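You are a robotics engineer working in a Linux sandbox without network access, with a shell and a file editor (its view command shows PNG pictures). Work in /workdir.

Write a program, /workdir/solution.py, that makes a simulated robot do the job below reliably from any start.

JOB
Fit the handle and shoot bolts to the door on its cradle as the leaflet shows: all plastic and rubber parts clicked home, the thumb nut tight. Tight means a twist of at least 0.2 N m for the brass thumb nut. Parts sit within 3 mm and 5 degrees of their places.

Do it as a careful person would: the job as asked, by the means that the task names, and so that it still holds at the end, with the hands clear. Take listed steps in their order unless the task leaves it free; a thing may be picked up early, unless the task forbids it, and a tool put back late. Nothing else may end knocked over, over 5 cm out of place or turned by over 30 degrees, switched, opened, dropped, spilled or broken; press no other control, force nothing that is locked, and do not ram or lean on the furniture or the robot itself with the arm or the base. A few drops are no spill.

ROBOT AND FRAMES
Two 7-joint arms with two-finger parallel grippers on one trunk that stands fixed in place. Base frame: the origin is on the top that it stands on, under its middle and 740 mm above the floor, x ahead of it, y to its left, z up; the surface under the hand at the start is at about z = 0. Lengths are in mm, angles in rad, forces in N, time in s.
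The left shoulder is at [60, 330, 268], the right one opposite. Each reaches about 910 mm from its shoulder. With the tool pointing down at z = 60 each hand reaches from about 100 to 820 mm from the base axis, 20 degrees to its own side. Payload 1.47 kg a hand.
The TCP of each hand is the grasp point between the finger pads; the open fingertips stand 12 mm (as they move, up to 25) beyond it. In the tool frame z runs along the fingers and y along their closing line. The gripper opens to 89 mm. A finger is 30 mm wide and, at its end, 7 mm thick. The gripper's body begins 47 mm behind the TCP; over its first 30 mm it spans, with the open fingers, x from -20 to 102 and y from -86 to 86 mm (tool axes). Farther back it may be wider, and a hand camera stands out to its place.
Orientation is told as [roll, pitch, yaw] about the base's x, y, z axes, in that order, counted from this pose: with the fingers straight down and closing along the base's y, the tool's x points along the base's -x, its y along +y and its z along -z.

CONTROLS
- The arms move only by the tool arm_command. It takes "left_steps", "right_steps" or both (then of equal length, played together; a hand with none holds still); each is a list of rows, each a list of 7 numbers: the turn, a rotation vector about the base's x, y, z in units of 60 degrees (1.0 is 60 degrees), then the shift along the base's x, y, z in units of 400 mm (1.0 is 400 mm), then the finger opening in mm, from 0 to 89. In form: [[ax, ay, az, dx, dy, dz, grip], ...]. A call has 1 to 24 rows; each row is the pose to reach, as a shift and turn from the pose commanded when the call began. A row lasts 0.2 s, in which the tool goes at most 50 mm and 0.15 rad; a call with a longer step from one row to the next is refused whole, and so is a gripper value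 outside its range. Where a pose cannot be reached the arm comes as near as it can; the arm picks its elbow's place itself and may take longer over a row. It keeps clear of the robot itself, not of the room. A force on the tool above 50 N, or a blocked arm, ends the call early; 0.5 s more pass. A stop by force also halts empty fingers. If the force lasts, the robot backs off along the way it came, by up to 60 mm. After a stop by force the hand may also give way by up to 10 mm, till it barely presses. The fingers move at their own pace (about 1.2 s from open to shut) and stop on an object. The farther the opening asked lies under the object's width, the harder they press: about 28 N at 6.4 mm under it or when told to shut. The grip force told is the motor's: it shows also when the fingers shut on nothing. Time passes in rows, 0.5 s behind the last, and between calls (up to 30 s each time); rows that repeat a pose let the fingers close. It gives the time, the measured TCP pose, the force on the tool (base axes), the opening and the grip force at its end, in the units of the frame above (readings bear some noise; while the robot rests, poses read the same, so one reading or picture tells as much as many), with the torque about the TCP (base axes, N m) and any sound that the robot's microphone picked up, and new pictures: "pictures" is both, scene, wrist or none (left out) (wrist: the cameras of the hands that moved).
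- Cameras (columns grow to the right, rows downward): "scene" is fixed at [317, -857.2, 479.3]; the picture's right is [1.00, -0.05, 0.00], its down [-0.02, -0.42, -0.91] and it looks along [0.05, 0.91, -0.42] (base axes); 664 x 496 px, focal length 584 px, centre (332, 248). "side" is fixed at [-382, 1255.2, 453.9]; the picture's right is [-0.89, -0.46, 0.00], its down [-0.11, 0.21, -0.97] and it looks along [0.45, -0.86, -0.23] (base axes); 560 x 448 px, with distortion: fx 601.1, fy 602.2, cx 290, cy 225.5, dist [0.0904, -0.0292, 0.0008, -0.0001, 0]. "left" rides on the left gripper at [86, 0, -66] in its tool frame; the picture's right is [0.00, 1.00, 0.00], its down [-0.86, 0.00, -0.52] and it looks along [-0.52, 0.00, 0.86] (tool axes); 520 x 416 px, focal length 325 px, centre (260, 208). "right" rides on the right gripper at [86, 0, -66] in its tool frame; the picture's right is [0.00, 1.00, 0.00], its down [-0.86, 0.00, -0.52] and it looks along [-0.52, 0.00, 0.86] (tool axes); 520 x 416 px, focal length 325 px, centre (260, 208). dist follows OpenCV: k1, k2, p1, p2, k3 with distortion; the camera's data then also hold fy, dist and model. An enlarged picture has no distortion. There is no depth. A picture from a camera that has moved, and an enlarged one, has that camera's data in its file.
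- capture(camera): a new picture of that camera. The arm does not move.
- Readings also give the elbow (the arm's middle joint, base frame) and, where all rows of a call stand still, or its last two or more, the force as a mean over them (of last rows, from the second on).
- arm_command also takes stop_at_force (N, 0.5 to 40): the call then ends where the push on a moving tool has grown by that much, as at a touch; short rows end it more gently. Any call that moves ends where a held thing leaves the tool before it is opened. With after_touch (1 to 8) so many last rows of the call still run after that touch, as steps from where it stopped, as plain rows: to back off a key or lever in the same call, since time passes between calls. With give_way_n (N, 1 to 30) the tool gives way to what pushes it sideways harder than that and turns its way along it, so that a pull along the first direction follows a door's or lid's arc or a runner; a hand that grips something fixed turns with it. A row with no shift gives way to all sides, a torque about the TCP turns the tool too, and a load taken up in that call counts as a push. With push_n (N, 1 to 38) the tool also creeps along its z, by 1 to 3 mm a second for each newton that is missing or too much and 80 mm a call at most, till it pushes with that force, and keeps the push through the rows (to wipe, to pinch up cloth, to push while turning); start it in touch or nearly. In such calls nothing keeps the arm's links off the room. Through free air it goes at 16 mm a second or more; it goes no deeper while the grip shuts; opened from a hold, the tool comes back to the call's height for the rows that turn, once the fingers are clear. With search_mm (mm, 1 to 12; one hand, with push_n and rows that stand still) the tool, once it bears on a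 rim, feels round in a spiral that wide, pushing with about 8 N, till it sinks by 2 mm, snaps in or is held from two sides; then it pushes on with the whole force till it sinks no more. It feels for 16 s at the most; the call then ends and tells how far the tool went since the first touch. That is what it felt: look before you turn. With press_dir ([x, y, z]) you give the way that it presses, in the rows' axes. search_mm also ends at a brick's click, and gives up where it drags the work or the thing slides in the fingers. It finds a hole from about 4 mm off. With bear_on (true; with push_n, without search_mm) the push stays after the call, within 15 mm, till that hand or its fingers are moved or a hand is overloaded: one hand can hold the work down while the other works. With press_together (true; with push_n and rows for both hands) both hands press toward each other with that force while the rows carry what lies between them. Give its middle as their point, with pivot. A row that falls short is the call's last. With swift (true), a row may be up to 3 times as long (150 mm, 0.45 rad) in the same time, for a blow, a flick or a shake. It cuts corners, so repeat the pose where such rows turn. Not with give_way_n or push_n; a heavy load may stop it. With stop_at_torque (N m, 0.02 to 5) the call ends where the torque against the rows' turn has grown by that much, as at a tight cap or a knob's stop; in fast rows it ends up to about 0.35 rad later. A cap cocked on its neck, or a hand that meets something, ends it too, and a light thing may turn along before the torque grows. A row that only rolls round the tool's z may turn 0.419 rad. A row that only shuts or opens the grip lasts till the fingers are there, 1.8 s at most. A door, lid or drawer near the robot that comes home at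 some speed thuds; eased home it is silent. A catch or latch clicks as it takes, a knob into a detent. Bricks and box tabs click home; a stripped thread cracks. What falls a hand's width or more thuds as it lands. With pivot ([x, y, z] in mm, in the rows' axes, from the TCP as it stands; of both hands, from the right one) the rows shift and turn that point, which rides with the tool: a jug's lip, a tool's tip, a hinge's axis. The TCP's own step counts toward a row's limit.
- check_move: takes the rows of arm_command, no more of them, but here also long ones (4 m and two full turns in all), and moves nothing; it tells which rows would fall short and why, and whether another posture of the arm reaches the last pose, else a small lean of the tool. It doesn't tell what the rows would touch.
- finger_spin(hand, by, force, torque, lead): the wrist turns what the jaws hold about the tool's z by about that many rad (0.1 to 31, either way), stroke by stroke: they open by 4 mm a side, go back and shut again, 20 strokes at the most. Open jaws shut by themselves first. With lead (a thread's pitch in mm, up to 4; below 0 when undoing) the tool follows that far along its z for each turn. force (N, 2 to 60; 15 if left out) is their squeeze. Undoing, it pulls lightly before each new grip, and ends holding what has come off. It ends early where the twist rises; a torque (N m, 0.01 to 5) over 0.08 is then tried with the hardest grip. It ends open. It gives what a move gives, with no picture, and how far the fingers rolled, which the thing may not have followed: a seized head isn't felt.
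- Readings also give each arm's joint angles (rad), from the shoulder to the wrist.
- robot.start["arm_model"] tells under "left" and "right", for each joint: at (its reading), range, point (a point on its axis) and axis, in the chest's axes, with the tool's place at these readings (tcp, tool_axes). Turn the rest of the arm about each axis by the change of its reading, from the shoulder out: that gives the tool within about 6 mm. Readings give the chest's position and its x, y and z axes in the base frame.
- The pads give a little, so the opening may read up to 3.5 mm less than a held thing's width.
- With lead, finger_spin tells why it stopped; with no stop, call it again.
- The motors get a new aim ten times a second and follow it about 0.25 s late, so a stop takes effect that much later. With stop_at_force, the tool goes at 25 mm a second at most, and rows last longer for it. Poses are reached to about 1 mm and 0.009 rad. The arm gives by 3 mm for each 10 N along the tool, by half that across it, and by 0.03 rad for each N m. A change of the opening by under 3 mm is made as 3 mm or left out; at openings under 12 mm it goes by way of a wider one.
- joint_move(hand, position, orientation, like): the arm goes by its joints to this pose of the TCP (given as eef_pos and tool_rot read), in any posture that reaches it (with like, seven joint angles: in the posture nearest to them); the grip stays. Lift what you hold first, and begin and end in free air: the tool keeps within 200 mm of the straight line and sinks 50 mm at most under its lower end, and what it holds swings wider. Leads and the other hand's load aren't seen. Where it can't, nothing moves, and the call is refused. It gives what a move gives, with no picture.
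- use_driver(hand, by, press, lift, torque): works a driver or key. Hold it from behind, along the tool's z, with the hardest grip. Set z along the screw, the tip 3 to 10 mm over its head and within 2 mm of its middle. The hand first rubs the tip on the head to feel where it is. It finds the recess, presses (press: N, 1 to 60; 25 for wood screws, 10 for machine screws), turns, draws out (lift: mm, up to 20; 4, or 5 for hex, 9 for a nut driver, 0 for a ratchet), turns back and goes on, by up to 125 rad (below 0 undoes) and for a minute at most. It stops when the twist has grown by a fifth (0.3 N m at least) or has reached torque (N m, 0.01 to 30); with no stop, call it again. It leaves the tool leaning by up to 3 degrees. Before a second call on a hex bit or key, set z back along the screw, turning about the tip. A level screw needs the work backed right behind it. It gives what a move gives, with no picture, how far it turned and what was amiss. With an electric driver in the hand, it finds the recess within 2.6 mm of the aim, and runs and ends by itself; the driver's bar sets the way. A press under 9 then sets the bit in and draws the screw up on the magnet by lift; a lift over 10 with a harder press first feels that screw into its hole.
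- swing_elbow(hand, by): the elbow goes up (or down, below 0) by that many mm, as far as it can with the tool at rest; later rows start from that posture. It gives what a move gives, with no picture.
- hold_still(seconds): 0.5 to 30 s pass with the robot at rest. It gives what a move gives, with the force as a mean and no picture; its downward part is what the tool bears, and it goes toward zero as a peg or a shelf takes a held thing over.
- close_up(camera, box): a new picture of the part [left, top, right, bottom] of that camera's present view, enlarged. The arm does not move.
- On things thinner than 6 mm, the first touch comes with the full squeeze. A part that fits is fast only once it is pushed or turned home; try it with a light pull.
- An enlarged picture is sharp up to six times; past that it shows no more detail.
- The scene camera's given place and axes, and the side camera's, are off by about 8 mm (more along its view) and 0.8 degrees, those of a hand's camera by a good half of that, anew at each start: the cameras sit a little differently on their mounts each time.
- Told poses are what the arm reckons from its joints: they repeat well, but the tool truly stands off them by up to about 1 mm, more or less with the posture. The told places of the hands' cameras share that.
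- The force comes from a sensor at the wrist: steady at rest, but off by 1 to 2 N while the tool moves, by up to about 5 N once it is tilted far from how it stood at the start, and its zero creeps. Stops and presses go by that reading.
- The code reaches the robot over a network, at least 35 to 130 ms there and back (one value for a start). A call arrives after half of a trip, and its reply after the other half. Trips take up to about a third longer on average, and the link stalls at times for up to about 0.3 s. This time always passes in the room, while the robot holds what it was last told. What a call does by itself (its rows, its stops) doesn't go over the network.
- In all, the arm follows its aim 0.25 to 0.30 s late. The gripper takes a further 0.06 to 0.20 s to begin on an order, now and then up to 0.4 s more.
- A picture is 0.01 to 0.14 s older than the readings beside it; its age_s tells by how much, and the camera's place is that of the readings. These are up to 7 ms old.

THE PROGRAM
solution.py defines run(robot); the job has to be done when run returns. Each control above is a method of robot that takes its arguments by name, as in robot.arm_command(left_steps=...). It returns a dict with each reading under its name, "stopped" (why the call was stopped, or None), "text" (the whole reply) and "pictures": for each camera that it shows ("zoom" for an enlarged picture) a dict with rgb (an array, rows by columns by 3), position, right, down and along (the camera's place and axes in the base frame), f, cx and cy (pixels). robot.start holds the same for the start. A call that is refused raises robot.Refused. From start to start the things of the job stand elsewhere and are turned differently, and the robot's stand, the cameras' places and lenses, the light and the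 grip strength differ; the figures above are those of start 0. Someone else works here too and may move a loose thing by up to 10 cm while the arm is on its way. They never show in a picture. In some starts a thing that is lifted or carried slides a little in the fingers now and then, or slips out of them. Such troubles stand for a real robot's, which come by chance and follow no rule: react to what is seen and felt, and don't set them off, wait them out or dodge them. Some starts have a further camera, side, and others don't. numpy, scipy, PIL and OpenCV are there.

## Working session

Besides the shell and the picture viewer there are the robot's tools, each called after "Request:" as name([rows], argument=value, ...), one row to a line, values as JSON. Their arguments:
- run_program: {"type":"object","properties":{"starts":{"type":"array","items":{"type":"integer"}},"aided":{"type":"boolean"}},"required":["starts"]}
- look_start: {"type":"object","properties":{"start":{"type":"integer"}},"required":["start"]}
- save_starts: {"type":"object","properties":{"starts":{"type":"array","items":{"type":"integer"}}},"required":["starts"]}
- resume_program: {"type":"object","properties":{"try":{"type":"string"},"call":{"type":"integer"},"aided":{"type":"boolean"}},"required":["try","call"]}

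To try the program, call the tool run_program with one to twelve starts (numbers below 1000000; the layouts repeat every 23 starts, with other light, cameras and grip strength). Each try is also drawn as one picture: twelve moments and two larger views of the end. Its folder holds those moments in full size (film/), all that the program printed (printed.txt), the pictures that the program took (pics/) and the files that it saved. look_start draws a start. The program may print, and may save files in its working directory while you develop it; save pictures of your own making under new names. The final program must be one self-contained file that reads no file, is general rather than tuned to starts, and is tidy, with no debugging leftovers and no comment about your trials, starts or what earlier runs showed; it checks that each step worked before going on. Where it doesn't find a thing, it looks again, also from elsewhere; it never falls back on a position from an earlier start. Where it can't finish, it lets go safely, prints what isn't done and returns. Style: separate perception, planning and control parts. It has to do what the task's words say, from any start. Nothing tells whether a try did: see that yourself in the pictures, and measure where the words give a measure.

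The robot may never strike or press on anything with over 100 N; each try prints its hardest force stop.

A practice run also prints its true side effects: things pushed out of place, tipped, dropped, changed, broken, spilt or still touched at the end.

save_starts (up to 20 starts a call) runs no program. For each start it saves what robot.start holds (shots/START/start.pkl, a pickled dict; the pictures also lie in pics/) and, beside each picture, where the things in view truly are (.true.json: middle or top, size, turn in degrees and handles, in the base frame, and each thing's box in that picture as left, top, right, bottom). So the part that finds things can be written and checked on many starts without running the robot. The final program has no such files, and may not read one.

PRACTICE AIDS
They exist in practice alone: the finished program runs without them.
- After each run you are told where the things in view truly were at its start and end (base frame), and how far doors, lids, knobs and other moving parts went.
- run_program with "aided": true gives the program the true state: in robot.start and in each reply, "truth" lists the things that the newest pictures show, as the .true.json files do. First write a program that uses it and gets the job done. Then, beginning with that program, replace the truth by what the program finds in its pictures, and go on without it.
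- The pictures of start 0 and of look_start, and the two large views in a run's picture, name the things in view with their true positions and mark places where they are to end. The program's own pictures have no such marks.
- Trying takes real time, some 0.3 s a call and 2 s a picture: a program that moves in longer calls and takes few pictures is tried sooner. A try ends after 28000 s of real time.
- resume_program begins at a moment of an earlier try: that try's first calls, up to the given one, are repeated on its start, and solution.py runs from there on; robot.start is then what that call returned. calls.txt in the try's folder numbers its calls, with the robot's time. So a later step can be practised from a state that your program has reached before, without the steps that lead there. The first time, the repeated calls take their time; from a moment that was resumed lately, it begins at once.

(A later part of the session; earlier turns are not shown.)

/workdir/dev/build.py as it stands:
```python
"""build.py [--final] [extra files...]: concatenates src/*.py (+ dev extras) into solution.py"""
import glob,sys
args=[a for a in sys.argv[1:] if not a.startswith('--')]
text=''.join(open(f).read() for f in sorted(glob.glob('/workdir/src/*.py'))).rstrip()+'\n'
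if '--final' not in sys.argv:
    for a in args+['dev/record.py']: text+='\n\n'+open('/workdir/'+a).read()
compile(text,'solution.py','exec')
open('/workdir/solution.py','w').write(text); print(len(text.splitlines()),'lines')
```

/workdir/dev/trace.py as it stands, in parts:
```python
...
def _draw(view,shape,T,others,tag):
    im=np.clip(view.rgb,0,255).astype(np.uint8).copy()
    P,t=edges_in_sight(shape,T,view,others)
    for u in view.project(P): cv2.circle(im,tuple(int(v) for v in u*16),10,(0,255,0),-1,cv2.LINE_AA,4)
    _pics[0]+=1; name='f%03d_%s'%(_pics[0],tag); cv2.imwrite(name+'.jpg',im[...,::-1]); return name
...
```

```bash
cd /workdir && sed -i 's/im=np.clip(view.rgb,0,255)/im=np.clip(view._balanced(),0,255)/' dev/trace.py && awk 'length>120' src/*.py; python dev/build.py dev/trace.py && tail -40 solution.py && cat dev/sum.sh
```

```text
3002 lines
    finally: _depth[0]-=1
    fit(a[0].shape,shifted(a[0].pose,(r-seat)[:3,3]),a[1],(0.002,0.002,0.02,.3,.3,0.3),(1,.4),a[2]); print('  seat shift',(r-seat)[:3,3]); return r


import pickle as _pk, time as _tm, traceback as _tb
def _j(v): return ','.join(map(str,v))
class _Rec:
    def __init__(s,r):
        s.r=r; s.Refused=r.Refused; s.start=dict(r.start); s.n=0; s.f=open('log.pkl','wb'); s.t0=_tm.time(); s.now=s.start.get('time',0)
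        s.put(('start',None,s.start))
    def put(s,e):
        n,kw,r=e
        if isinstance(r,dict):
            r=dict(r); r['pictures']={k:dict(p,rgb=cv2.imencode('.png',p['rgb'],[cv2.IMWRITE_PNG_COMPRESSION,1])[1]) for k,p in (r.get('pictures') or {}).items()}
        _pk.dump((n,kw,r),s.f); s.f.flush()
    def __getattr__(s,name):
        def call(**kw):
            s.n+=1
            try: r=getattr(s.r,name)(**kw)
            except s.r.Refused as ex:
                s.put((name,kw,str(ex))); print('#%d'%s.n,name,'REFUSED',ex); raise
            s.put((name,kw,dict(r))); s.now=r.get('time',s.now)
            if VERBOSE and name not in('close_up','capture','check_move'):
                hs=[h for h in('left','right') if kw.get('hand')==h or h+'_steps' in kw]
                extra={k:v for k,v in r.items() if not k.startswith(('left_','right_','chest')) and 'allow a turn' not in k and not k.startswith('stopped') and k not in('text','pictures','time','stopped','truth')}
                print('#%d t%.1f'%(s.n,r['time']),name[:5],{k:v for k,v in kw.items() if not k.endswith('_steps') and k not in('like','position','orientation','hand')} or '',*['%s %s %s F%s g%.1f/%.0f'%(h[0],_j(r[h+'_eef_pos']),_j(r[h+'_tool_rot']),_j(r[h+'_force']),r[h+'_finger_gap'],r[h+'_gripper_force']) for h in hs],(r['stopped'] or '').replace('stopped in row','STOP').replace('the force on the tool changed by as much as was asked','F').split('; the commanded')[0][:150],extra or '')
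            return r
        return call
VERBOSE=globals().get('VERBOSE',True)
_run=run
def run(robot):
    global REC
    np.set_printoptions(precision=2,suppress=True,linewidth=200)
    REC=r=_Rec(robot)
    import contextlib
    with open('out.txt','w',buffering=1) as f, contextlib.redirect_stdout(f):
        try: _run(r); err=''
        except Exception: err=_tb.format_exc(); print(err)
    print(err[-900:])
    print('END calls',r.n,'sim',r.now,'real %.0f'%(_tm.time()-r.t0),'cpu %.0f'%_tm.process_time())
#!/bin/bash
# sum.sh RUN starts: troubles only
r=$1; shift
for s in "$@"; do echo "== $s snaps $(grep -c "'snap'" /workdir/runs/$(printf %03d $r)_start$s/out.txt) searches $(grep -c search_mm /workdir/runs/$(printf %03d $r)_start$s/out.txt)"; python /workdir/dev/v.py $r $s 0 9999 0 | sed "s|'head pan, tilt': \[[^]]*\],* *||; s| {}||" | grep -v "STOP [0-9]* ([a-z]* hand): F *$\|< journey\|heard': 'snap'}\|done:\|< calibrate\|mount\|< try_twist\|finge\b\|search_mm\|joint_move REFUSED\|< placement\|== recover\|All steps\|left the tool *$" | cut -c1-150 | uniq -f1 -c | sed 's/^ *1 //'; done
```

Request:
run_program(starts=[110,111,112,113,114,115,116,117,118,119,120,121])

```text
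start 110: the program ran to its end; ended at 1174 s after 686 calls; force stops 0; side effects: none; picture: runs/054_start110/film.png
truly, at the start (base frame, mm): door handle middle [483.0, -38.0, 43.0], turned 163.0 degrees; loft door panel middle [454.0, -375.0, 13.0], turned -90.0 degrees; bolt crank middle [462.0, -121.0, 8.0], turned 72.0 degrees; shoot bolt middle [306.0, -67.0, 19.0], turned -14.0 degrees; shoot bolt middle [295.0, -112.0, 19.0], turned -14.0 degrees; spindle washer middle [426.0, -654.0, 23.0], turned -89.0 degrees; spindle bush middle [63.0, -760.0, 7.0], turned -81.0 degrees; push-on clip middle [243.0, -789.0, 20.0], turned 59.0 degrees; door buffer middle [556.0, -717.0, 8.0], turned -86.0 degrees; push-on clip middle [107.0, -585.0, 6.0], turned 127.0 degrees; door buffer middle [246.0, -870.0, 8.0], turned 31.0 degrees; bolt guide middle [158.0, -545.0, 7.0], turned -112.0 degrees; bolt guide middle [456.0, -592.0, 7.0], turned -1.0 degrees; bolt guide middle [126.0, -460.0, 7.0], turned 41.0 degrees; bolt guide middle [47.0, -663.0, 7.0], turned 15.0 degrees; brass thumb nut middle [237.0, -476.0, 19.0], turned 89.0 degrees
truly, at the end (base frame, mm): door handle middle [260.0, -406.0, 55.0], turned -90.0 degrees; loft door panel middle [279.0, -374.0, 65.0], turned -90.0 degrees; bolt crank middle [260.0, -374.0, 74.0], turned 90.0 degrees; shoot bolt middle [241.0, -280.0, 72.0], turned 90.0 degrees; shoot bolt middle [280.0, -469.0, 72.0], turned -90.0 degrees; spindle washer middle [260.0, -374.0, 83.0], turned -90.0 degrees; spindle bush middle [260.0, -374.0, 59.0], turned -15.0 degrees; push-on clip middle [280.0, -374.0, 80.0], turned 103.0 degrees; door buffer middle [321.0, -525.0, 69.0], turned -126.0 degrees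; push-on clip middle [240.0, -374.0, 80.0], turned 126.0 degrees; door buffer middle [322.0, -225.0, 69.0], turned -171.0 degrees; bolt guide middle [280.0, -444.0, 73.0], turned -90.0 degrees; bolt guide middle [241.0, -234.0, 73.0], turned -90.0 degrees; bolt guide middle [240.0, -304.0, 73.0], turned -89.0 degrees; bolt guide middle [280.0, -514.0, 73.0], turned -90.0 degrees; brass thumb nut middle [260.0, -375.0, 91.0], turned 100.0 degrees

END calls 686 sim 1173.5 real 1448 cpu 138

start 111: the program ran to its end; ended at 1242 s after 678 calls; force stops 0; side effects: none; picture: runs/054_start111/film.png
truly, at the start (base frame, mm): door handle middle [568.0, 458.0, 43.0], turned -180.0 degrees; loft door panel middle [439.0, 151.0, 13.0], turned -88.0 degrees; bolt crank middle [206.0, 462.0, 8.0], turned 8.0 degrees; shoot bolt middle [398.0, 447.0, 19.0], turned -7.0 degrees; shoot bolt middle [393.0, 401.0, 19.0], turned -7.0 degrees; spindle washer middle [453.0, -151.0, 23.0], turned -89.0 degrees; spindle bush middle [416.0, -95.0, 7.0], turned -88.0 degrees; push-on clip middle [302.0, 13.0, 18.0], turned -8.0 degrees; door buffer middle [150.0, -117.0, 8.0], turned 161.0 degrees; push-on clip middle [419.0, -331.0, 6.0], turned -83.0 degrees; door buffer middle [495.0, -69.0, 8.0], turned 89.0 degrees; bolt guide middle [164.0, 126.0, 7.0], turned 158.0 degrees; bolt guide middle [531.0, -255.0, 7.0], turned 160.0 degrees; bolt guide middle [90.0, 87.0, 7.0], turned 31.0 degrees; bolt guide middle [46.0, -92.0, 7.0], turned 162.0 degrees; brass thumb nut middle [309.0, -325.0, 7.0], turned 170.0 degrees
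truly, at the end (base frame, mm): door handle middle [260.0, 94.0, 55.0], turned -91.0 degrees; loft door panel middle [279.0, 125.0, 65.0], turned -90.0 degrees; bolt crank middle [261.0, 125.0, 74.0], turned -91.0 degrees; shoot bolt middle [240.0, 220.0, 72.0], turned 90.0 degrees; shoot bolt middle [281.0, 31.0, 72.0], turned -90.0 degrees; spindle washer middle [261.0, 125.0, 83.0], turned -89.0 degrees; spindle bush middle [260.0, 125.0, 59.0], turned -33.0 degrees; push-on clip middle [281.0, 125.0, 80.0], turned 110.0 degrees; door buffer middle [321.0, 275.0, 69.0], turned -145.0 degrees; push-on clip middle [241.0, 125.0, 80.0], turned 24.0 degrees; door buffer middle [322.0, -25.0, 69.0], turned 104.0 degrees; bolt guide middle [281.0, 55.0, 73.0], turned -89.0 degrees; bolt guide middle [240.0, 265.0, 73.0], turned -89.0 degrees; bolt guide middle [240.0, 195.0, 73.0], turned -90.0 degrees; bolt guide middle [281.0, -15.0, 73.0], turned 90.0 degrees; brass thumb nut middle [260.0, 125.0, 91.0], turned -179.0 degrees

END calls 678 sim 1241.5 real 1519 cpu 159

start 112: the program ran to its end; ended at 1175 s after 665 calls; force stops 0; side effects: none; picture: runs/054_start112/film.png
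truly, at the start (base frame, mm): door handle middle [555.0, 456.0, 43.0], turned 71.0 degrees; loft door panel middle [399.0, 107.0, 13.0], turned -90.0 degrees; bolt crank middle [279.0, 448.0, 8.0], turned -89.0 degrees; shoot bolt middle [271.0, 373.0, 19.0], turned -1.0 degrees; shoot bolt middle [270.0, 327.0, 19.0], turned -1.0 degrees; spindle washer middle [360.0, -186.0, 23.0], turned -90.0 degrees; spindle bush middle [187.0, -401.0, 7.0], turned -153.0 degrees; push-on clip middle [18.0, -204.0, 6.0], turned -174.0 degrees; door buffer middle [519.0, -253.0, 8.0], turned -161.0 degrees; push-on clip middle [61.0, -190.0, 6.0], turned -91.0 degrees; door buffer middle [258.0, -341.0, 12.0], turned -109.0 degrees; bolt guide middle [374.0, -111.0, 7.0], turned -110.0 degrees; bolt guide middle [587.0, -194.0, 7.0], turned -36.0 degrees; bolt guide middle [467.0, -212.0, 7.0], turned 77.0 degrees; bolt guide middle [96.0, 98.0, 7.0], turned -28.0 degrees; brass thumb nut middle [110.0, -127.0, 7.0], turned 77.0 degrees
truly, at the end (base frame, mm): door handle middle [210.0, 44.0, 55.0], turned -90.0 degrees; loft door panel middle [229.0, 75.0, 65.0], turned -90.0 degrees; bolt crank middle [210.0, 75.0, 74.0], turned -90.0 degrees; shoot bolt middle [231.0, -19.0, 72.0], turned -90.0 degrees; shoot bolt middle [191.0, 170.0, 72.0], turned 90.0 degrees; spindle washer middle [210.0, 75.0, 83.0], turned -45.0 degrees; spindle bush middle [211.0, 75.0, 59.0], turned 174.0 degrees; push-on clip middle [230.0, 75.0, 80.0], turned 155.0 degrees; door buffer middle [272.0, -75.0, 69.0], turned -68.0 degrees; push-on clip middle [190.0, 75.0, 80.0], turned -135.0 degrees; door buffer middle [271.0, 225.0, 69.0], turned -138.0 degrees; bolt guide middle [190.0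, 215.0, 73.0], turned 90.0 degrees; bolt guide middle [231.0, -65.0, 73.0], turned 90.0 degrees; bolt guide middle [231.0, 5.0, 73.0], turned -90.0 degrees; bolt guide middle [191.0, 145.0, 73.0], turned 90.0 degrees; brass thumb nut middle [210.0, 75.0, 91.0], turned 29.0 degrees

END calls 665 sim 1174.5 real 1541 cpu 153

start 113: the program ran to its end; ended at 1242 s after 726 calls; force stops 0; side effects: none; picture: runs/054_start113/film.png
truly, at the start (base frame, mm): door handle middle [600.0, 68.0, 43.0], turned 168.0 degrees; loft door panel middle [445.0, -172.0, 13.0], turned -91.0 degrees; bolt crank middle [144.0, 9.0, 8.0], turned -178.0 degrees; shoot bolt middle [325.0, 111.0, 19.0], turned -6.0 degrees; shoot bolt middle [320.0, 65.0, 19.0], turned -6.0 degrees; spindle washer middle [410.0, -436.0, 23.0], turned -90.0 degrees; spindle bush middle [250.0, -636.0, 7.0], turned 139.0 degrees; push-on clip middle [158.0, -411.0, 6.0], turned 127.0 degrees; door buffer middle [150.0, -575.0, 8.0], turned 138.0 degrees; push-on clip middle [480.0, -392.0, 6.0], turned -174.0 degrees; door buffer middle [199.0, -637.0, 8.0], turned 0.0 degrees; bolt guide middle [505.0, -519.0, 7.0], turned -6.0 degrees; bolt guide middle [169.0, -310.0, 7.0], turned -26.0 degrees; bolt guide middle [497.0, -454.0, 7.0], turned 90.0 degrees; bolt guide middle [105.0, -519.0, 7.0], turned -22.0 degrees; brass thumb nut middle [365.0, -644.0, 7.0], turned 154.0 degrees
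truly, at the end (base frame, mm): door handle middle [260.0, -207.0, 55.0], turned -90.0 degrees; loft door panel middle [279.0, -175.0, 65.0], turned -90.0 degrees; bolt crank middle [260.0, -175.0, 74.0], turned 89.0 degrees; shoot bolt middle [280.0, -269.0, 72.0], turned -90.0 degrees; shoot bolt middle [240.0, -80.0, 72.0], turned 90.0 degrees; spindle washer middle [260.0, -175.0, 83.0], turned 13.0 degrees; spindle bush middle [260.0, -175.0, 60.0], turned 168.0 degrees; push-on clip middle [240.0, -175.0, 80.0], turned 173.0 degrees; door buffer middle [321.0, -25.0, 69.0], turned -171.0 degrees; push-on clip middle [280.0, -175.0, 80.0], turned -82.0 degrees; door buffer middle [321.0, -325.0, 69.0], turned 119.0 degrees; bolt guide middle [280.0, -315.0, 73.0], turned -89.0 degrees; bolt guide middle [240.0, -105.0, 73.0], turned 89.0 degrees; bolt guide middle [280.0, -245.0, 73.0], turned -90.0 degrees; bolt guide middle [240.0, -35.0, 73.0], turned 90.0 degrees; brass thumb nut middle [260.0, -175.0, 91.0], turned -143.0 degrees

END calls 726 sim 1242.2 real 1538 cpu 143

start 114: the program ran to its end; ended at 1065 s after 605 calls; force stops 0; side effects: none; picture: runs/054_start114/film.png
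truly, at the start (base frame, mm): door handle middle [584.0, 332.0, 43.0], turned 96.0 degrees; loft door panel middle [435.0, 48.0, 13.0], turned -90.0 degrees; bolt crank middle [318.0, 400.0, 8.0], turned -61.0 degrees; shoot bolt middle [292.0, 325.0, 19.0], turned 1.0 degrees; shoot bolt middle [293.0, 279.0, 19.0], turned 1.0 degrees; spindle washer middle [410.0, -236.0, 23.0], turned -90.0 degrees; spindle bush middle [515.0, -309.0, 7.0], turned -55.0 degrees; push-on clip middle [216.0, 0.0, 18.0], turned -82.0 degrees; door buffer middle [280.0, -422.0, 8.0], turned 109.0 degrees; push-on clip middle [434.0, -177.0, 6.0], turned 123.0 degrees; door buffer middle [211.0, -442.0, 8.0], turned 10.0 degrees; bolt guide middle [511.0, -379.0, 7.0], turned 127.0 degrees; bolt guide middle [168.0, -426.0, 7.0], turned -9.0 degrees; bolt guide middle [153.0, -96.0, 7.0], turned -107.0 degrees; bolt guide middle [500.0, -243.0, 7.0], turned -92.0 degrees; brass thumb nut middle [276.0, -227.0, 21.0], turned -155.0 degrees
truly, at the end (base frame, mm): door handle middle [260.0, -6.0, 55.0], turned -90.0 degrees; loft door panel middle [279.0, 25.0, 65.0], turned -90.0 degrees; bolt crank middle [260.0, 25.0, 74.0], turned -91.0 degrees; shoot bolt middle [240.0, 121.0, 72.0], turned 90.0 degrees; shoot bolt middle [280.0, -69.0, 72.0], turned -90.0 degrees; spindle washer middle [260.0, 26.0, 83.0], turned -30.0 degrees; spindle bush middle [261.0, 25.0, 60.0], turned -95.0 degrees; push-on clip middle [240.0, 26.0, 80.0], turned -108.0 degrees; door buffer middle [321.0, -125.0, 69.0], turned 11.0 degrees; push-on clip middle [280.0, 25.0, 80.0], turned 137.0 degrees; door buffer middle [322.0, 175.0, 69.0], turned -155.0 degrees; bolt guide middle [280.0, -115.0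, 73.0], turned -90.0 degrees; bolt guide middle [241.0, 165.0, 73.0], turned -90.0 degrees; bolt guide middle [281.0, -45.0, 73.0], turned -90.0 degrees; bolt guide middle [241.0, 95.0, 73.0], turned 90.0 degrees; brass thumb nut middle [260.0, 25.0, 91.0], turned -112.0 degrees

END calls 605 sim 1064.7 real 1384 cpu 123

start 115: the program ran to its end; ended at 1115 s after 616 calls; force stops 0; side effects: none; picture: runs/054_start115/film.png
truly, at the start (base frame, mm): door handle middle [325.0, 512.0, 43.0], turned 21.0 degrees; loft door panel middle [448.0, 110.0, 13.0], turned -90.0 degrees; bolt crank middle [225.0, 416.0, 8.0], turned -103.0 degrees; shoot bolt middle [394.0, 435.0, 19.0], turned 0.0 degrees; shoot bolt middle [394.0, 389.0, 19.0], turned 0.0 degrees; spindle washer middle [394.0, -121.0, 23.0], turned -90.0 degrees; spindle bush middle [458.0, -162.0, 7.0], turned 166.0 degrees; push-on clip middle [297.0, -106.0, 20.0], turned 164.0 degrees; door buffer middle [116.0, 17.0, 8.0], turned 140.0 degrees; push-on clip middle [294.0, -357.0, 6.0], turned -27.0 degrees; door buffer middle [616.0, -235.0, 8.0], turned 57.0 degrees; bolt guide middle [224.0, -319.0, 7.0], turned -156.0 degrees; bolt guide middle [81.0, -98.0, 7.0], turned -98.0 degrees; bolt guide middle [425.0, -320.0, 7.0], turned -133.0 degrees; bolt guide middle [382.0, -269.0, 7.0], turned -118.0 degrees; brass thumb nut middle [457.0, -234.0, 7.0], turned 94.0 degrees
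truly, at the end (base frame, mm): door handle middle [260.0, 94.0, 55.0], turned -90.0 degrees; loft door panel middle [279.0, 125.0, 65.0], turned -90.0 degrees; bolt crank middle [261.0, 125.0, 74.0], turned 89.0 degrees; shoot bolt middle [241.0, 220.0, 72.0], turned 90.0 degrees; shoot bolt middle [280.0, 31.0, 72.0], turned -90.0 degrees; spindle washer middle [260.0, 125.0, 83.0], turned -16.0 degrees; spindle bush middle [260.0, 125.0, 59.0], turned 104.0 degrees; push-on clip middle [281.0, 125.0, 80.0], turned -106.0 degrees; door buffer middle [322.0, 275.0, 69.0], turned -142.0 degrees; push-on clip middle [241.0, 125.0, 80.0], turned 6.0 degrees; door buffer middle [321.0, -25.0, 69.0], turned -165.0 degrees; bolt guide middle [240.0, 195.0, 73.0], turned -90.0 degrees; bolt guide middle [280.0, 55.0, 73.0], turned -90.0 degrees; bolt guide middle [280.0, -15.0, 73.0], turned -90.0 degrees; bolt guide middle [241.0, 265.0, 73.0], turned 90.0 degrees; brass thumb nut middle [260.0, 125.0, 91.0], turned 120.0 degrees

END calls 616 sim 1115.0 real 1434 cpu 143

start 116: the program ran to its end; ended at 1252 s after 698 calls; force stops 0; side effects: none; picture: runs/054_start116/film.png
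truly, at the start (base frame, mm): door handle middle [381.0, 114.0, 43.0], turned 117.0 degrees; loft door panel middle [445.0, -166.0, 13.0], turned -89.0 degrees; bolt crank middle [297.0, 222.0, 8.0], turned -99.0 degrees; shoot bolt middle [187.0, 131.0, 19.0], turned 20.0 degrees; shoot bolt middle [203.0, 88.0, 19.0], turned 20.0 degrees; spindle washer middle [410.0, -436.0, 23.0], turned -90.0 degrees; spindle bush middle [177.0, -627.0, 7.0], turned 162.0 degrees; push-on clip middle [502.0, -420.0, 6.0], turned 119.0 degrees; door buffer middle [104.0, -541.0, 8.0], turned 37.0 degrees; push-on clip middle [470.0, -384.0, 6.0], turned 123.0 degrees; door buffer middle [160.0, -541.0, 8.0], turned -117.0 degrees; bolt guide middle [143.0, -156.0, 7.0], turned 171.0 degrees; bolt guide middle [339.0, -395.0, 7.0], turned 78.0 degrees; bolt guide middle [168.0, -372.0, 7.0], turned -162.0 degrees; bolt guide middle [463.0, -571.0, 7.0], turned -167.0 degrees; brass thumb nut middle [529.0, -506.0, 7.0], turned 156.0 degrees
truly, at the end (base frame, mm): door handle middle [260.0, -206.0, 55.0], turned -90.0 degrees; loft door panel middle [279.0, -174.0, 65.0], turned -90.0 degrees; bolt crank middle [260.0, -174.0, 74.0], turned -91.0 degrees; shoot bolt middle [280.0, -269.0, 72.0], turned -90.0 degrees; shoot bolt middle [240.0, -79.0, 72.0], turned 90.0 degrees; spindle washer middle [260.0, -175.0, 83.0], turned 0.0 degrees; spindle bush middle [260.0, -174.0, 59.0], turned 164.0 degrees; push-on clip middle [240.0, -174.0, 80.0], turned -75.0 degrees; door buffer middle [321.0, -324.0, 69.0], turned -164.0 degrees; push-on clip middle [280.0, -175.0, 80.0], turned 77.0 degrees; door buffer middle [321.0, -24.0, 69.0], turned -177.0 degrees; bolt guide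 middle [240.0, -34.0, 73.0], turned 90.0 degrees; bolt guide middle [280.0, -314.0, 73.0], turned -90.0 degrees; bolt guide middle [280.0, -244.0, 73.0], turned -90.0 degrees; bolt guide middle [240.0, -104.0, 73.0], turned 90.0 degrees; brass thumb nut middle [260.0, -175.0, 91.0], turned -21.0 degrees

END calls 698 sim 1251.7 real 1558 cpu 173

start 117: the program ran to its end; ended at 1159 s after 640 calls; force stops 0; side effects: none; picture: runs/054_start117/film.png
truly, at the start (base frame, mm): door handle middle [543.0, 363.0, 43.0], turned -163.0 degrees; loft door panel middle [444.0, 34.0, 13.0], turned -91.0 degrees; bolt crank middle [129.0, 45.0, 8.0], turned -171.0 degrees; shoot bolt middle [283.0, 308.0, 19.0], turned -1.0 degrees; shoot bolt middle [282.0, 262.0, 19.0], turned -1.0 degrees; spindle washer middle [432.0, -238.0, 23.0], turned -93.0 degrees; spindle bush middle [508.0, -320.0, 7.0], turned -103.0 degrees; push-on clip middle [172.0, -275.0, 6.0], turned -169.0 degrees; door buffer middle [577.0, -259.0, 8.0], turned 154.0 degrees; push-on clip middle [326.0, -457.0, 6.0], turned -100.0 degrees; door buffer middle [154.0, -100.0, 8.0], turned -167.0 degrees; bolt guide middle [101.0, -63.0, 7.0], turned 167.0 degrees; bolt guide middle [426.0, -459.0, 7.0], turned 70.0 degrees; bolt guide middle [104.0, -144.0, 7.0], turned 97.0 degrees; bolt guide middle [179.0, -5.0, 7.0], turned -12.0 degrees; brass thumb nut middle [502.0, -258.0, 7.0], turned 110.0 degrees
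truly, at the end (base frame, mm): door handle middle [260.0, -6.0, 55.0], turned -90.0 degrees; loft door panel middle [279.0, 26.0, 65.0], turned -90.0 degrees; bolt crank middle [260.0, 26.0, 74.0], turned 90.0 degrees; shoot bolt middle [280.0, -69.0, 72.0], turned -90.0 degrees; shoot bolt middle [240.0, 120.0, 72.0], turned 90.0 degrees; spindle washer middle [260.0, 26.0, 83.0], turned -93.0 degrees; spindle bush middle [260.0, 26.0, 59.0], turned -107.0 degrees; push-on clip middle [280.0, 25.0, 80.0], turned 160.0 degrees; door buffer middle [321.0, -124.0, 69.0], turned 72.0 degrees; push-on clip middle [240.0, 26.0, 80.0], turned 69.0 degrees; door buffer middle [321.0, 176.0, 69.0], turned -152.0 degrees; bolt guide middle [240.0, 96.0, 73.0], turned -89.0 degrees; bolt guide middle [240.0, 166.0, 73.0], turned -90.0 degrees; bolt guide middle [280.0, -44.0, 73.0], turned 90.0 degrees; bolt guide middle [280.0, -114.0, 73.0], turned 90.0 degrees; brass thumb nut middle [260.0, 26.0, 91.0], turned 105.0 degrees

END calls 640 sim 1159.0 real 1509 cpu 144

start 118: the program ran to its end; ended at 1153 s after 644 calls; force stops 0; side effects: none; picture: runs/054_start118/film.png
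truly, at the start (base frame, mm): door handle middle [541.0, 484.0, 43.0], turned -56.0 degrees; loft door panel middle [445.0, 77.0, 13.0], turned -92.0 degrees; bolt crank middle [557.0, 379.0, 8.0], turned 17.0 degrees; shoot bolt middle [253.0, 423.0, 19.0], turned -8.0 degrees; shoot bolt middle [246.0, 378.0, 19.0], turned -8.0 degrees; spindle washer middle [432.0, -170.0, 23.0], turned -90.0 degrees; spindle bush middle [275.0, -384.0, 7.0], turned 129.0 degrees; push-on clip middle [289.0, -271.0, 20.0], turned -27.0 degrees; door buffer middle [411.0, -363.0, 8.0], turned 159.0 degrees; push-on clip middle [175.0, -301.0, 6.0], turned -57.0 degrees; door buffer middle [256.0, -334.0, 8.0], turned 80.0 degrees; bolt guide middle [557.0, -189.0, 7.0], turned 117.0 degrees; bolt guide middle [131.0, 121.0, 7.0], turned -99.0 degrees; bolt guide middle [112.0, -7.0, 7.0], turned -156.0 degrees; bolt guide middle [573.0, -239.0, 7.0], turned 92.0 degrees; brass thumb nut middle [140.0, -107.0, 7.0], turned 164.0 degrees
truly, at the end (base frame, mm): door handle middle [260.0, 44.0, 55.0], turned -90.0 degrees; loft door panel middle [279.0, 75.0, 65.0], turned -90.0 degrees; bolt crank middle [261.0, 75.0, 74.0], turned -90.0 degrees; shoot bolt middle [281.0, -19.0, 72.0], turned -90.0 degrees; shoot bolt middle [241.0, 169.0, 72.0], turned 90.0 degrees; spindle washer middle [261.0, 75.0, 83.0], turned -46.0 degrees; spindle bush middle [261.0, 75.0, 59.0], turned 107.0 degrees; push-on clip middle [241.0, 75.0, 80.0], turned 25.0 degrees; door buffer middle [322.0, -75.0, 69.0], turned -3.0 degrees; push-on clip middle [281.0, 75.0, 80.0], turned -72.0 degrees; door buffer middle [322.0, 225.0, 69.0], turned -150.0 degrees; bolt guide middle [241.0, 145.0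, 73.0], turned 91.0 degrees; bolt guide middle [281.0, 5.0, 73.0], turned -90.0 degrees; bolt guide middle [281.0, -65.0, 73.0], turned -90.0 degrees; bolt guide middle [241.0, 215.0, 73.0], turned 89.0 degrees; brass thumb nut middle [260.0, 75.0, 91.0], turned -154.0 degrees

END calls 644 sim 1153.1 real 1496 cpu 134

start 119: the program ran to its end; ended at 1116 s after 677 calls; force stops 0; side effects: none; picture: runs/054_start119/film.png
truly, at the start (base frame, mm): door handle middle [465.0, -91.0, 43.0], turned -101.0 degrees; loft door panel middle [446.0, -357.0, 13.0], turned -88.0 degrees; bolt crank middle [132.0, -224.0, 8.0], turned -165.0 degrees; shoot bolt middle [310.0, -28.0, 19.0], turned 6.0 degrees; shoot bolt middle [315.0, -73.0, 19.0], turned 6.0 degrees; spindle washer middle [410.0, -636.0, 23.0], turned -90.0 degrees; spindle bush middle [525.0, -764.0, 7.0], turned -118.0 degrees; push-on clip middle [162.0, -697.0, 6.0], turned 87.0 degrees; door buffer middle [100.0, -764.0, 8.0], turned 108.0 degrees; push-on clip middle [484.0, -601.0, 6.0], turned -141.0 degrees; door buffer middle [357.0, -589.0, 8.0], turned -173.0 degrees; bolt guide middle [334.0, -826.0, 7.0], turned -52.0 degrees; bolt guide middle [414.0, -596.0, 7.0], turned 65.0 degrees; bolt guide middle [79.0, -598.0, 7.0], turned -136.0 degrees; bolt guide middle [20.0, -491.0, 7.0], turned -101.0 degrees; brass thumb nut middle [291.0, -521.0, 19.0], turned 145.0 degrees
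truly, at the end (base frame, mm): door handle middle [260.0, -406.0, 55.0], turned -90.0 degrees; loft door panel middle [279.0, -375.0, 65.0], turned -90.0 degrees; bolt crank middle [261.0, -375.0, 74.0], turned 91.0 degrees; shoot bolt middle [241.0, -281.0, 72.0], turned 90.0 degrees; shoot bolt middle [281.0, -469.0, 72.0], turned -90.0 degrees; spindle washer middle [261.0, -375.0, 83.0], turned -1.0 degrees; spindle bush middle [261.0, -375.0, 59.0], turned -13.0 degrees; push-on clip middle [281.0, -374.0, 80.0], turned -153.0 degrees; door buffer middle [322.0, -225.0, 69.0], turned 15.0 degrees; push-on clip middle [241.0, -375.0, 80.0], turned -141.0 degrees; door buffer middle [322.0, -525.0, 69.0], turned -139.0 degrees; bolt guide middle [241.0, -305.0, 73.0], turned -91.0 degrees; bolt guide middle [281.0, -515.0, 73.0], turned -90.0 degrees; bolt guide middle [281.0, -445.0, 73.0], turned -90.0 degrees; bolt guide middle [241.0, -235.0, 73.0], turned -90.0 degrees; brass thumb nut middle [260.0, -375.0, 91.0], turned -113.0 degrees

END calls 677 sim 1115.5 real 1416 cpu 137

start 120: the program ran to its end; ended at 1463 s after 904 calls; force stops 0; side effects: none; picture: runs/054_start120/film.png
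truly, at the start (base frame, mm): door handle middle [468.0, -45.0, 43.0], turned 94.0 degrees; loft door panel middle [454.0, -348.0, 13.0], turned -92.0 degrees; bolt crank middle [68.0, -101.0, 8.0], turned 112.0 degrees; shoot bolt middle [267.0, -66.0, 19.0], turned -1.0 degrees; shoot bolt middle [266.0, -112.0, 19.0], turned -1.0 degrees; spindle washer middle [410.0, -636.0, 23.0], turned -90.0 degrees; spindle bush middle [135.0, -667.0, 7.0], turned -103.0 degrees; push-on clip middle [430.0, -807.0, 6.0], turned 95.0 degrees; door buffer middle [166.0, -535.0, 8.0], turned 46.0 degrees; push-on clip middle [451.0, -566.0, 6.0], turned -116.0 degrees; door buffer middle [531.0, -685.0, 8.0], turned 160.0 degrees; bolt guide middle [59.0, -490.0, 7.0], turned -139.0 degrees; bolt guide middle [48.0, -600.0, 7.0], turned -142.0 degrees; bolt guide middle [120.0, -468.0, 7.0], turned -7.0 degrees; bolt guide middle [35.0, -691.0, 7.0], turned -4.0 degrees; brass thumb nut middle [315.0, -475.0, 19.0], turned -119.0 degrees
truly, at the end (base frame, mm): door handle middle [260.0, -406.0, 55.0], turned -90.0 degrees; loft door panel middle [279.0, -374.0, 65.0], turned -90.0 degrees; bolt crank middle [260.0, -374.0, 74.0], turned 89.0 degrees; shoot bolt middle [281.0, -469.0, 72.0], turned -90.0 degrees; shoot bolt middle [240.0, -280.0, 72.0], turned 90.0 degrees; spindle washer middle [260.0, -375.0, 83.0], turned -122.0 degrees; spindle bush middle [260.0, -374.0, 59.0], turned 17.0 degrees; push-on clip middle [240.0, -374.0, 80.0], turned 153.0 degrees; door buffer middle [321.0, -524.0, 69.0], turned 57.0 degrees; push-on clip middle [280.0, -375.0, 80.0], turned -42.0 degrees; door buffer middle [322.0, -224.0, 69.0], turned -12.0 degrees; bolt guide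 middle [280.0, -514.0, 73.0], turned -91.0 degrees; bolt guide middle [241.0, -234.0, 73.0], turned -90.0 degrees; bolt guide middle [240.0, -304.0, 73.0], turned -89.0 degrees; bolt guide middle [280.0, -444.0, 73.0], turned -91.0 degrees; brass thumb nut middle [260.0, -375.0, 91.0], turned -86.0 degrees

END calls 904 sim 1463.2 real 1813 cpu 169

start 121: the program ran to its end; ended at 1558 s after 896 calls; force stops 0; side effects: none; picture: runs/054_start121/film.png
truly, at the start (base frame, mm): door handle middle [486.0, 272.0, 43.0], turned 116.0 degrees; loft door panel middle [449.0, 23.0, 13.0], turned -89.0 degrees; bolt crank middle [124.0, 235.0, 8.0], turned 40.0 degrees; shoot bolt middle [315.0, 317.0, 19.0], turned -4.0 degrees; shoot bolt middle [311.0, 272.0, 19.0], turned -4.0 degrees; spindle washer middle [393.0, -234.0, 23.0], turned -91.0 degrees; spindle bush middle [176.0, 51.0, 7.0], turned -125.0 degrees; push-on clip middle [237.0, 50.0, 18.0], turned -94.0 degrees; door buffer middle [491.0, -195.0, 8.0], turned -67.0 degrees; push-on clip middle [582.0, -336.0, 6.0], turned 1.0 degrees; door buffer middle [117.0, -173.0, 8.0], turned 110.0 degrees; bolt guide middle [364.0, -456.0, 7.0], turned 118.0 degrees; bolt guide middle [514.0, -341.0, 7.0], turned 56.0 degrees; bolt guide middle [175.0, -91.0, 10.0], turned 163.0 degrees; bolt guide middle [224.0, -452.0, 7.0], turned -160.0 degrees; brass thumb nut middle [279.0, -233.0, 21.0], turned 134.0 degrees
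truly, at the end (base frame, mm): door handle middle [260.0, -6.0, 55.0], turned -90.0 degrees; loft door panel middle [279.0, 26.0, 65.0], turned -90.0 degrees; bolt crank middle [260.0, 26.0, 74.0], turned 91.0 degrees; shoot bolt middle [241.0, 120.0, 72.0], turned 90.0 degrees; shoot bolt middle [280.0, -68.0, 72.0], turned -90.0 degrees; spindle washer middle [260.0, 25.0, 83.0], turned -45.0 degrees; spindle bush middle [260.0, 26.0, 59.0], turned -38.0 degrees; push-on clip middle [240.0, 25.0, 80.0], turned -91.0 degrees; door buffer middle [321.0, -124.0, 69.0], turned -105.0 degrees; push-on clip middle [280.0, 26.0, 80.0], turned 120.0 degrees; door buffer middle [321.0, 176.0, 69.0], turned -85.0 degrees; bolt guide middle [240.0, 166.0, 73.0], turned 90.0 degrees; bolt guide middle [280.0, -44.0, 73.0], turned 89.0 degrees; bolt guide middle [280.0, -114.0, 73.0], turned -91.0 degrees; bolt guide middle [240.0, 96.0, 73.0], turned -90.0 degrees; brass thumb nut middle [260.0, 25.0, 91.0], turned 175.0 degrees

END calls 896 sim 1557.6 real 2128 cpu 231
```

```bash
cd /workdir && bash dev/sum.sh 54 110 111 112 113 114 115 116 117 118 119 120 121 | grep -v "inspect False" | head -100; for s in 110 111 112 113 114 115 116 117 118 119 120 121; do echo -n "$s: snaps $(grep -o "snap" runs/054_start$s/out.txt | wc -l) pops $(grep -o "pop" runs/054_start$s/out.txt | wc -l) thuds $(grep -o "thud" runs/054_start$s/out.txt | wc -l) "; tail -1 runs/054_start$s/out.txt; done
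```

```text
== 110 snaps 9 searches 1
1033 the thumb nut resists 0.29 N m, -0.4 mm above its seat
== 111 snaps 9 searches 0
456 the fingers did not shut on the clip as they should
1108 the thumb nut resists 0.28 N m, 0.0 mm above its seat
== 112 snaps 9 searches 1
999 the thumb nut resists 0.28 N m, -0.7 mm above its seat
== 113 snaps 9 searches 0
947 the thumb nut resists 0.31 N m, -0.4 mm above its seat
      3 986   < lower False 0.0s
1030 the buffer did not go into its place
1089 the buffer is not where it was seen
== 114 snaps 8 searches 0
#243 t405.4 arm_c {'push_n': 25, 'give_way_n': 2} r 235.3,26.6,109.7 0.009,-0.011,0.0 F-1.7,-1.4,22.9 g0.0/22  {'heard': 'pop'}
#244 t407.2 arm_c {'push_n': 37, 'give_way_n': 2} r 235.0,26.1,108.5 0.016,-0.024,-0.002 F-2.2,-1.5,37.0 g0.0/22  {'heard': 'snap, snap'}
944 the thumb nut resists 0.27 N m, -0.1 mm above its seat
== 115 snaps 9 searches 0
#239 t404.0 arm_c {'push_n': 25, 'give_way_n': 2} r 240.3,127.1,109.0 -0.016,-0.005,2.351 F-0.6,-1.8,23.0 g0.0/22  {'heard': 'snap, pop'}
975 the thumb nut resists 0.28 N m, -0.4 mm above its seat
== 116 snaps 9 searches 1
174 == make_room guide@[338.5 -397.9 7.0 y-12.0 t90.0] ()
180 == make_room guide@[338.5 -397.6 7.0 y-11.9 t90.0] ()
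180   < shove (right [309.7 -395.6 34.1 y-90.0 t156.5] [90.0, 0.0, 0.0] False) 2.3s
708 == make_room guide@[170.2 -370.6 7.0 y107.9 t89.9] (B[280.1 -245.2 70.2 y0.2 t0.0] B[280.3 -315.2 70.2 y0.2 t0.0])
711 == make_room guide@[169.7 -370.5 7.0 y107.9 t89.8] (B[280.1 -245.2 70.2 y0.2 t0.0] B[280.3 -315.2 70.2 y0.2 t0.0])
711   < shove (right [169.7 -377.0 43.4 y-124.7 t133.8] [-23.3, -86.9, 0.0] True) 9.1s
1114 the thumb nut resists 0.25 N m, 0.2 mm above its seat
== 117 snaps 9 searches 3
982 the thumb nut resists 0.31 N m, -0.3 mm above its seat
== 118 snaps 9 searches 4
1024 the thumb nut resists 0.33 N m, 0.0 mm above its seat
== 119 snaps 9 searches 0
893 the thumb nut resists 0.27 N m, 0.4 mm above its seat
      3 934   < lower False 0.0s
976 the buffer did not go into its place
== 120 snaps 9 searches 7
379 the door slipped or met something on its way
719   < lower False 0.0s
747   < lower False 0.1s
803   < lower False 0.0s
806 the fingers don't hold the guide as they should
919 the fingers don't hold the guide as they should
1118   < lower False 0.0s
1324 the thumb nut resists 0.28 N m, 0.0 mm above its seat
== 121 snaps 9 searches 11
#310 t490.3 arm_c {'push_n': 25, 'give_way_n': 2} r 234.5,28.8,109.7 0.014,-0.009,-0.267 F-1.4,-3.3,24.3 g0.0/22  {'heard': 'snap, pop'}
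592   < lower False 0.0s
      2 635 the guide is not where it was seen
1194 the thumb nut resists 0.27 N m, 2.6 mm above its seat
1349 the fingers don't hold the buffer as they should
110: snaps 9 pops 0 thuds 0 All steps are done.
111: snaps 9 pops 0 thuds 0 All steps are done.
112: snaps 9 pops 0 thuds 0 All steps are done.
113: snaps 9 pops 0 thuds 0 All steps are done.
114: snaps 10 pops 1 thuds 0 All steps are done.
115: snaps 10 pops 1 thuds 0 All steps are done.
116: snaps 9 pops 0 thuds 0 All steps are done.
117: snaps 9 pops 0 thuds 0 All steps are done.
118: snaps 9 pops 0 thuds 0 All steps are done.
119: snaps 9 pops 0 thuds 0 All steps are done.
120: snaps 9 pops 0 thuds 0 All steps are done.
121: snaps 10 pops 1 thuds 0 All steps are done.
```

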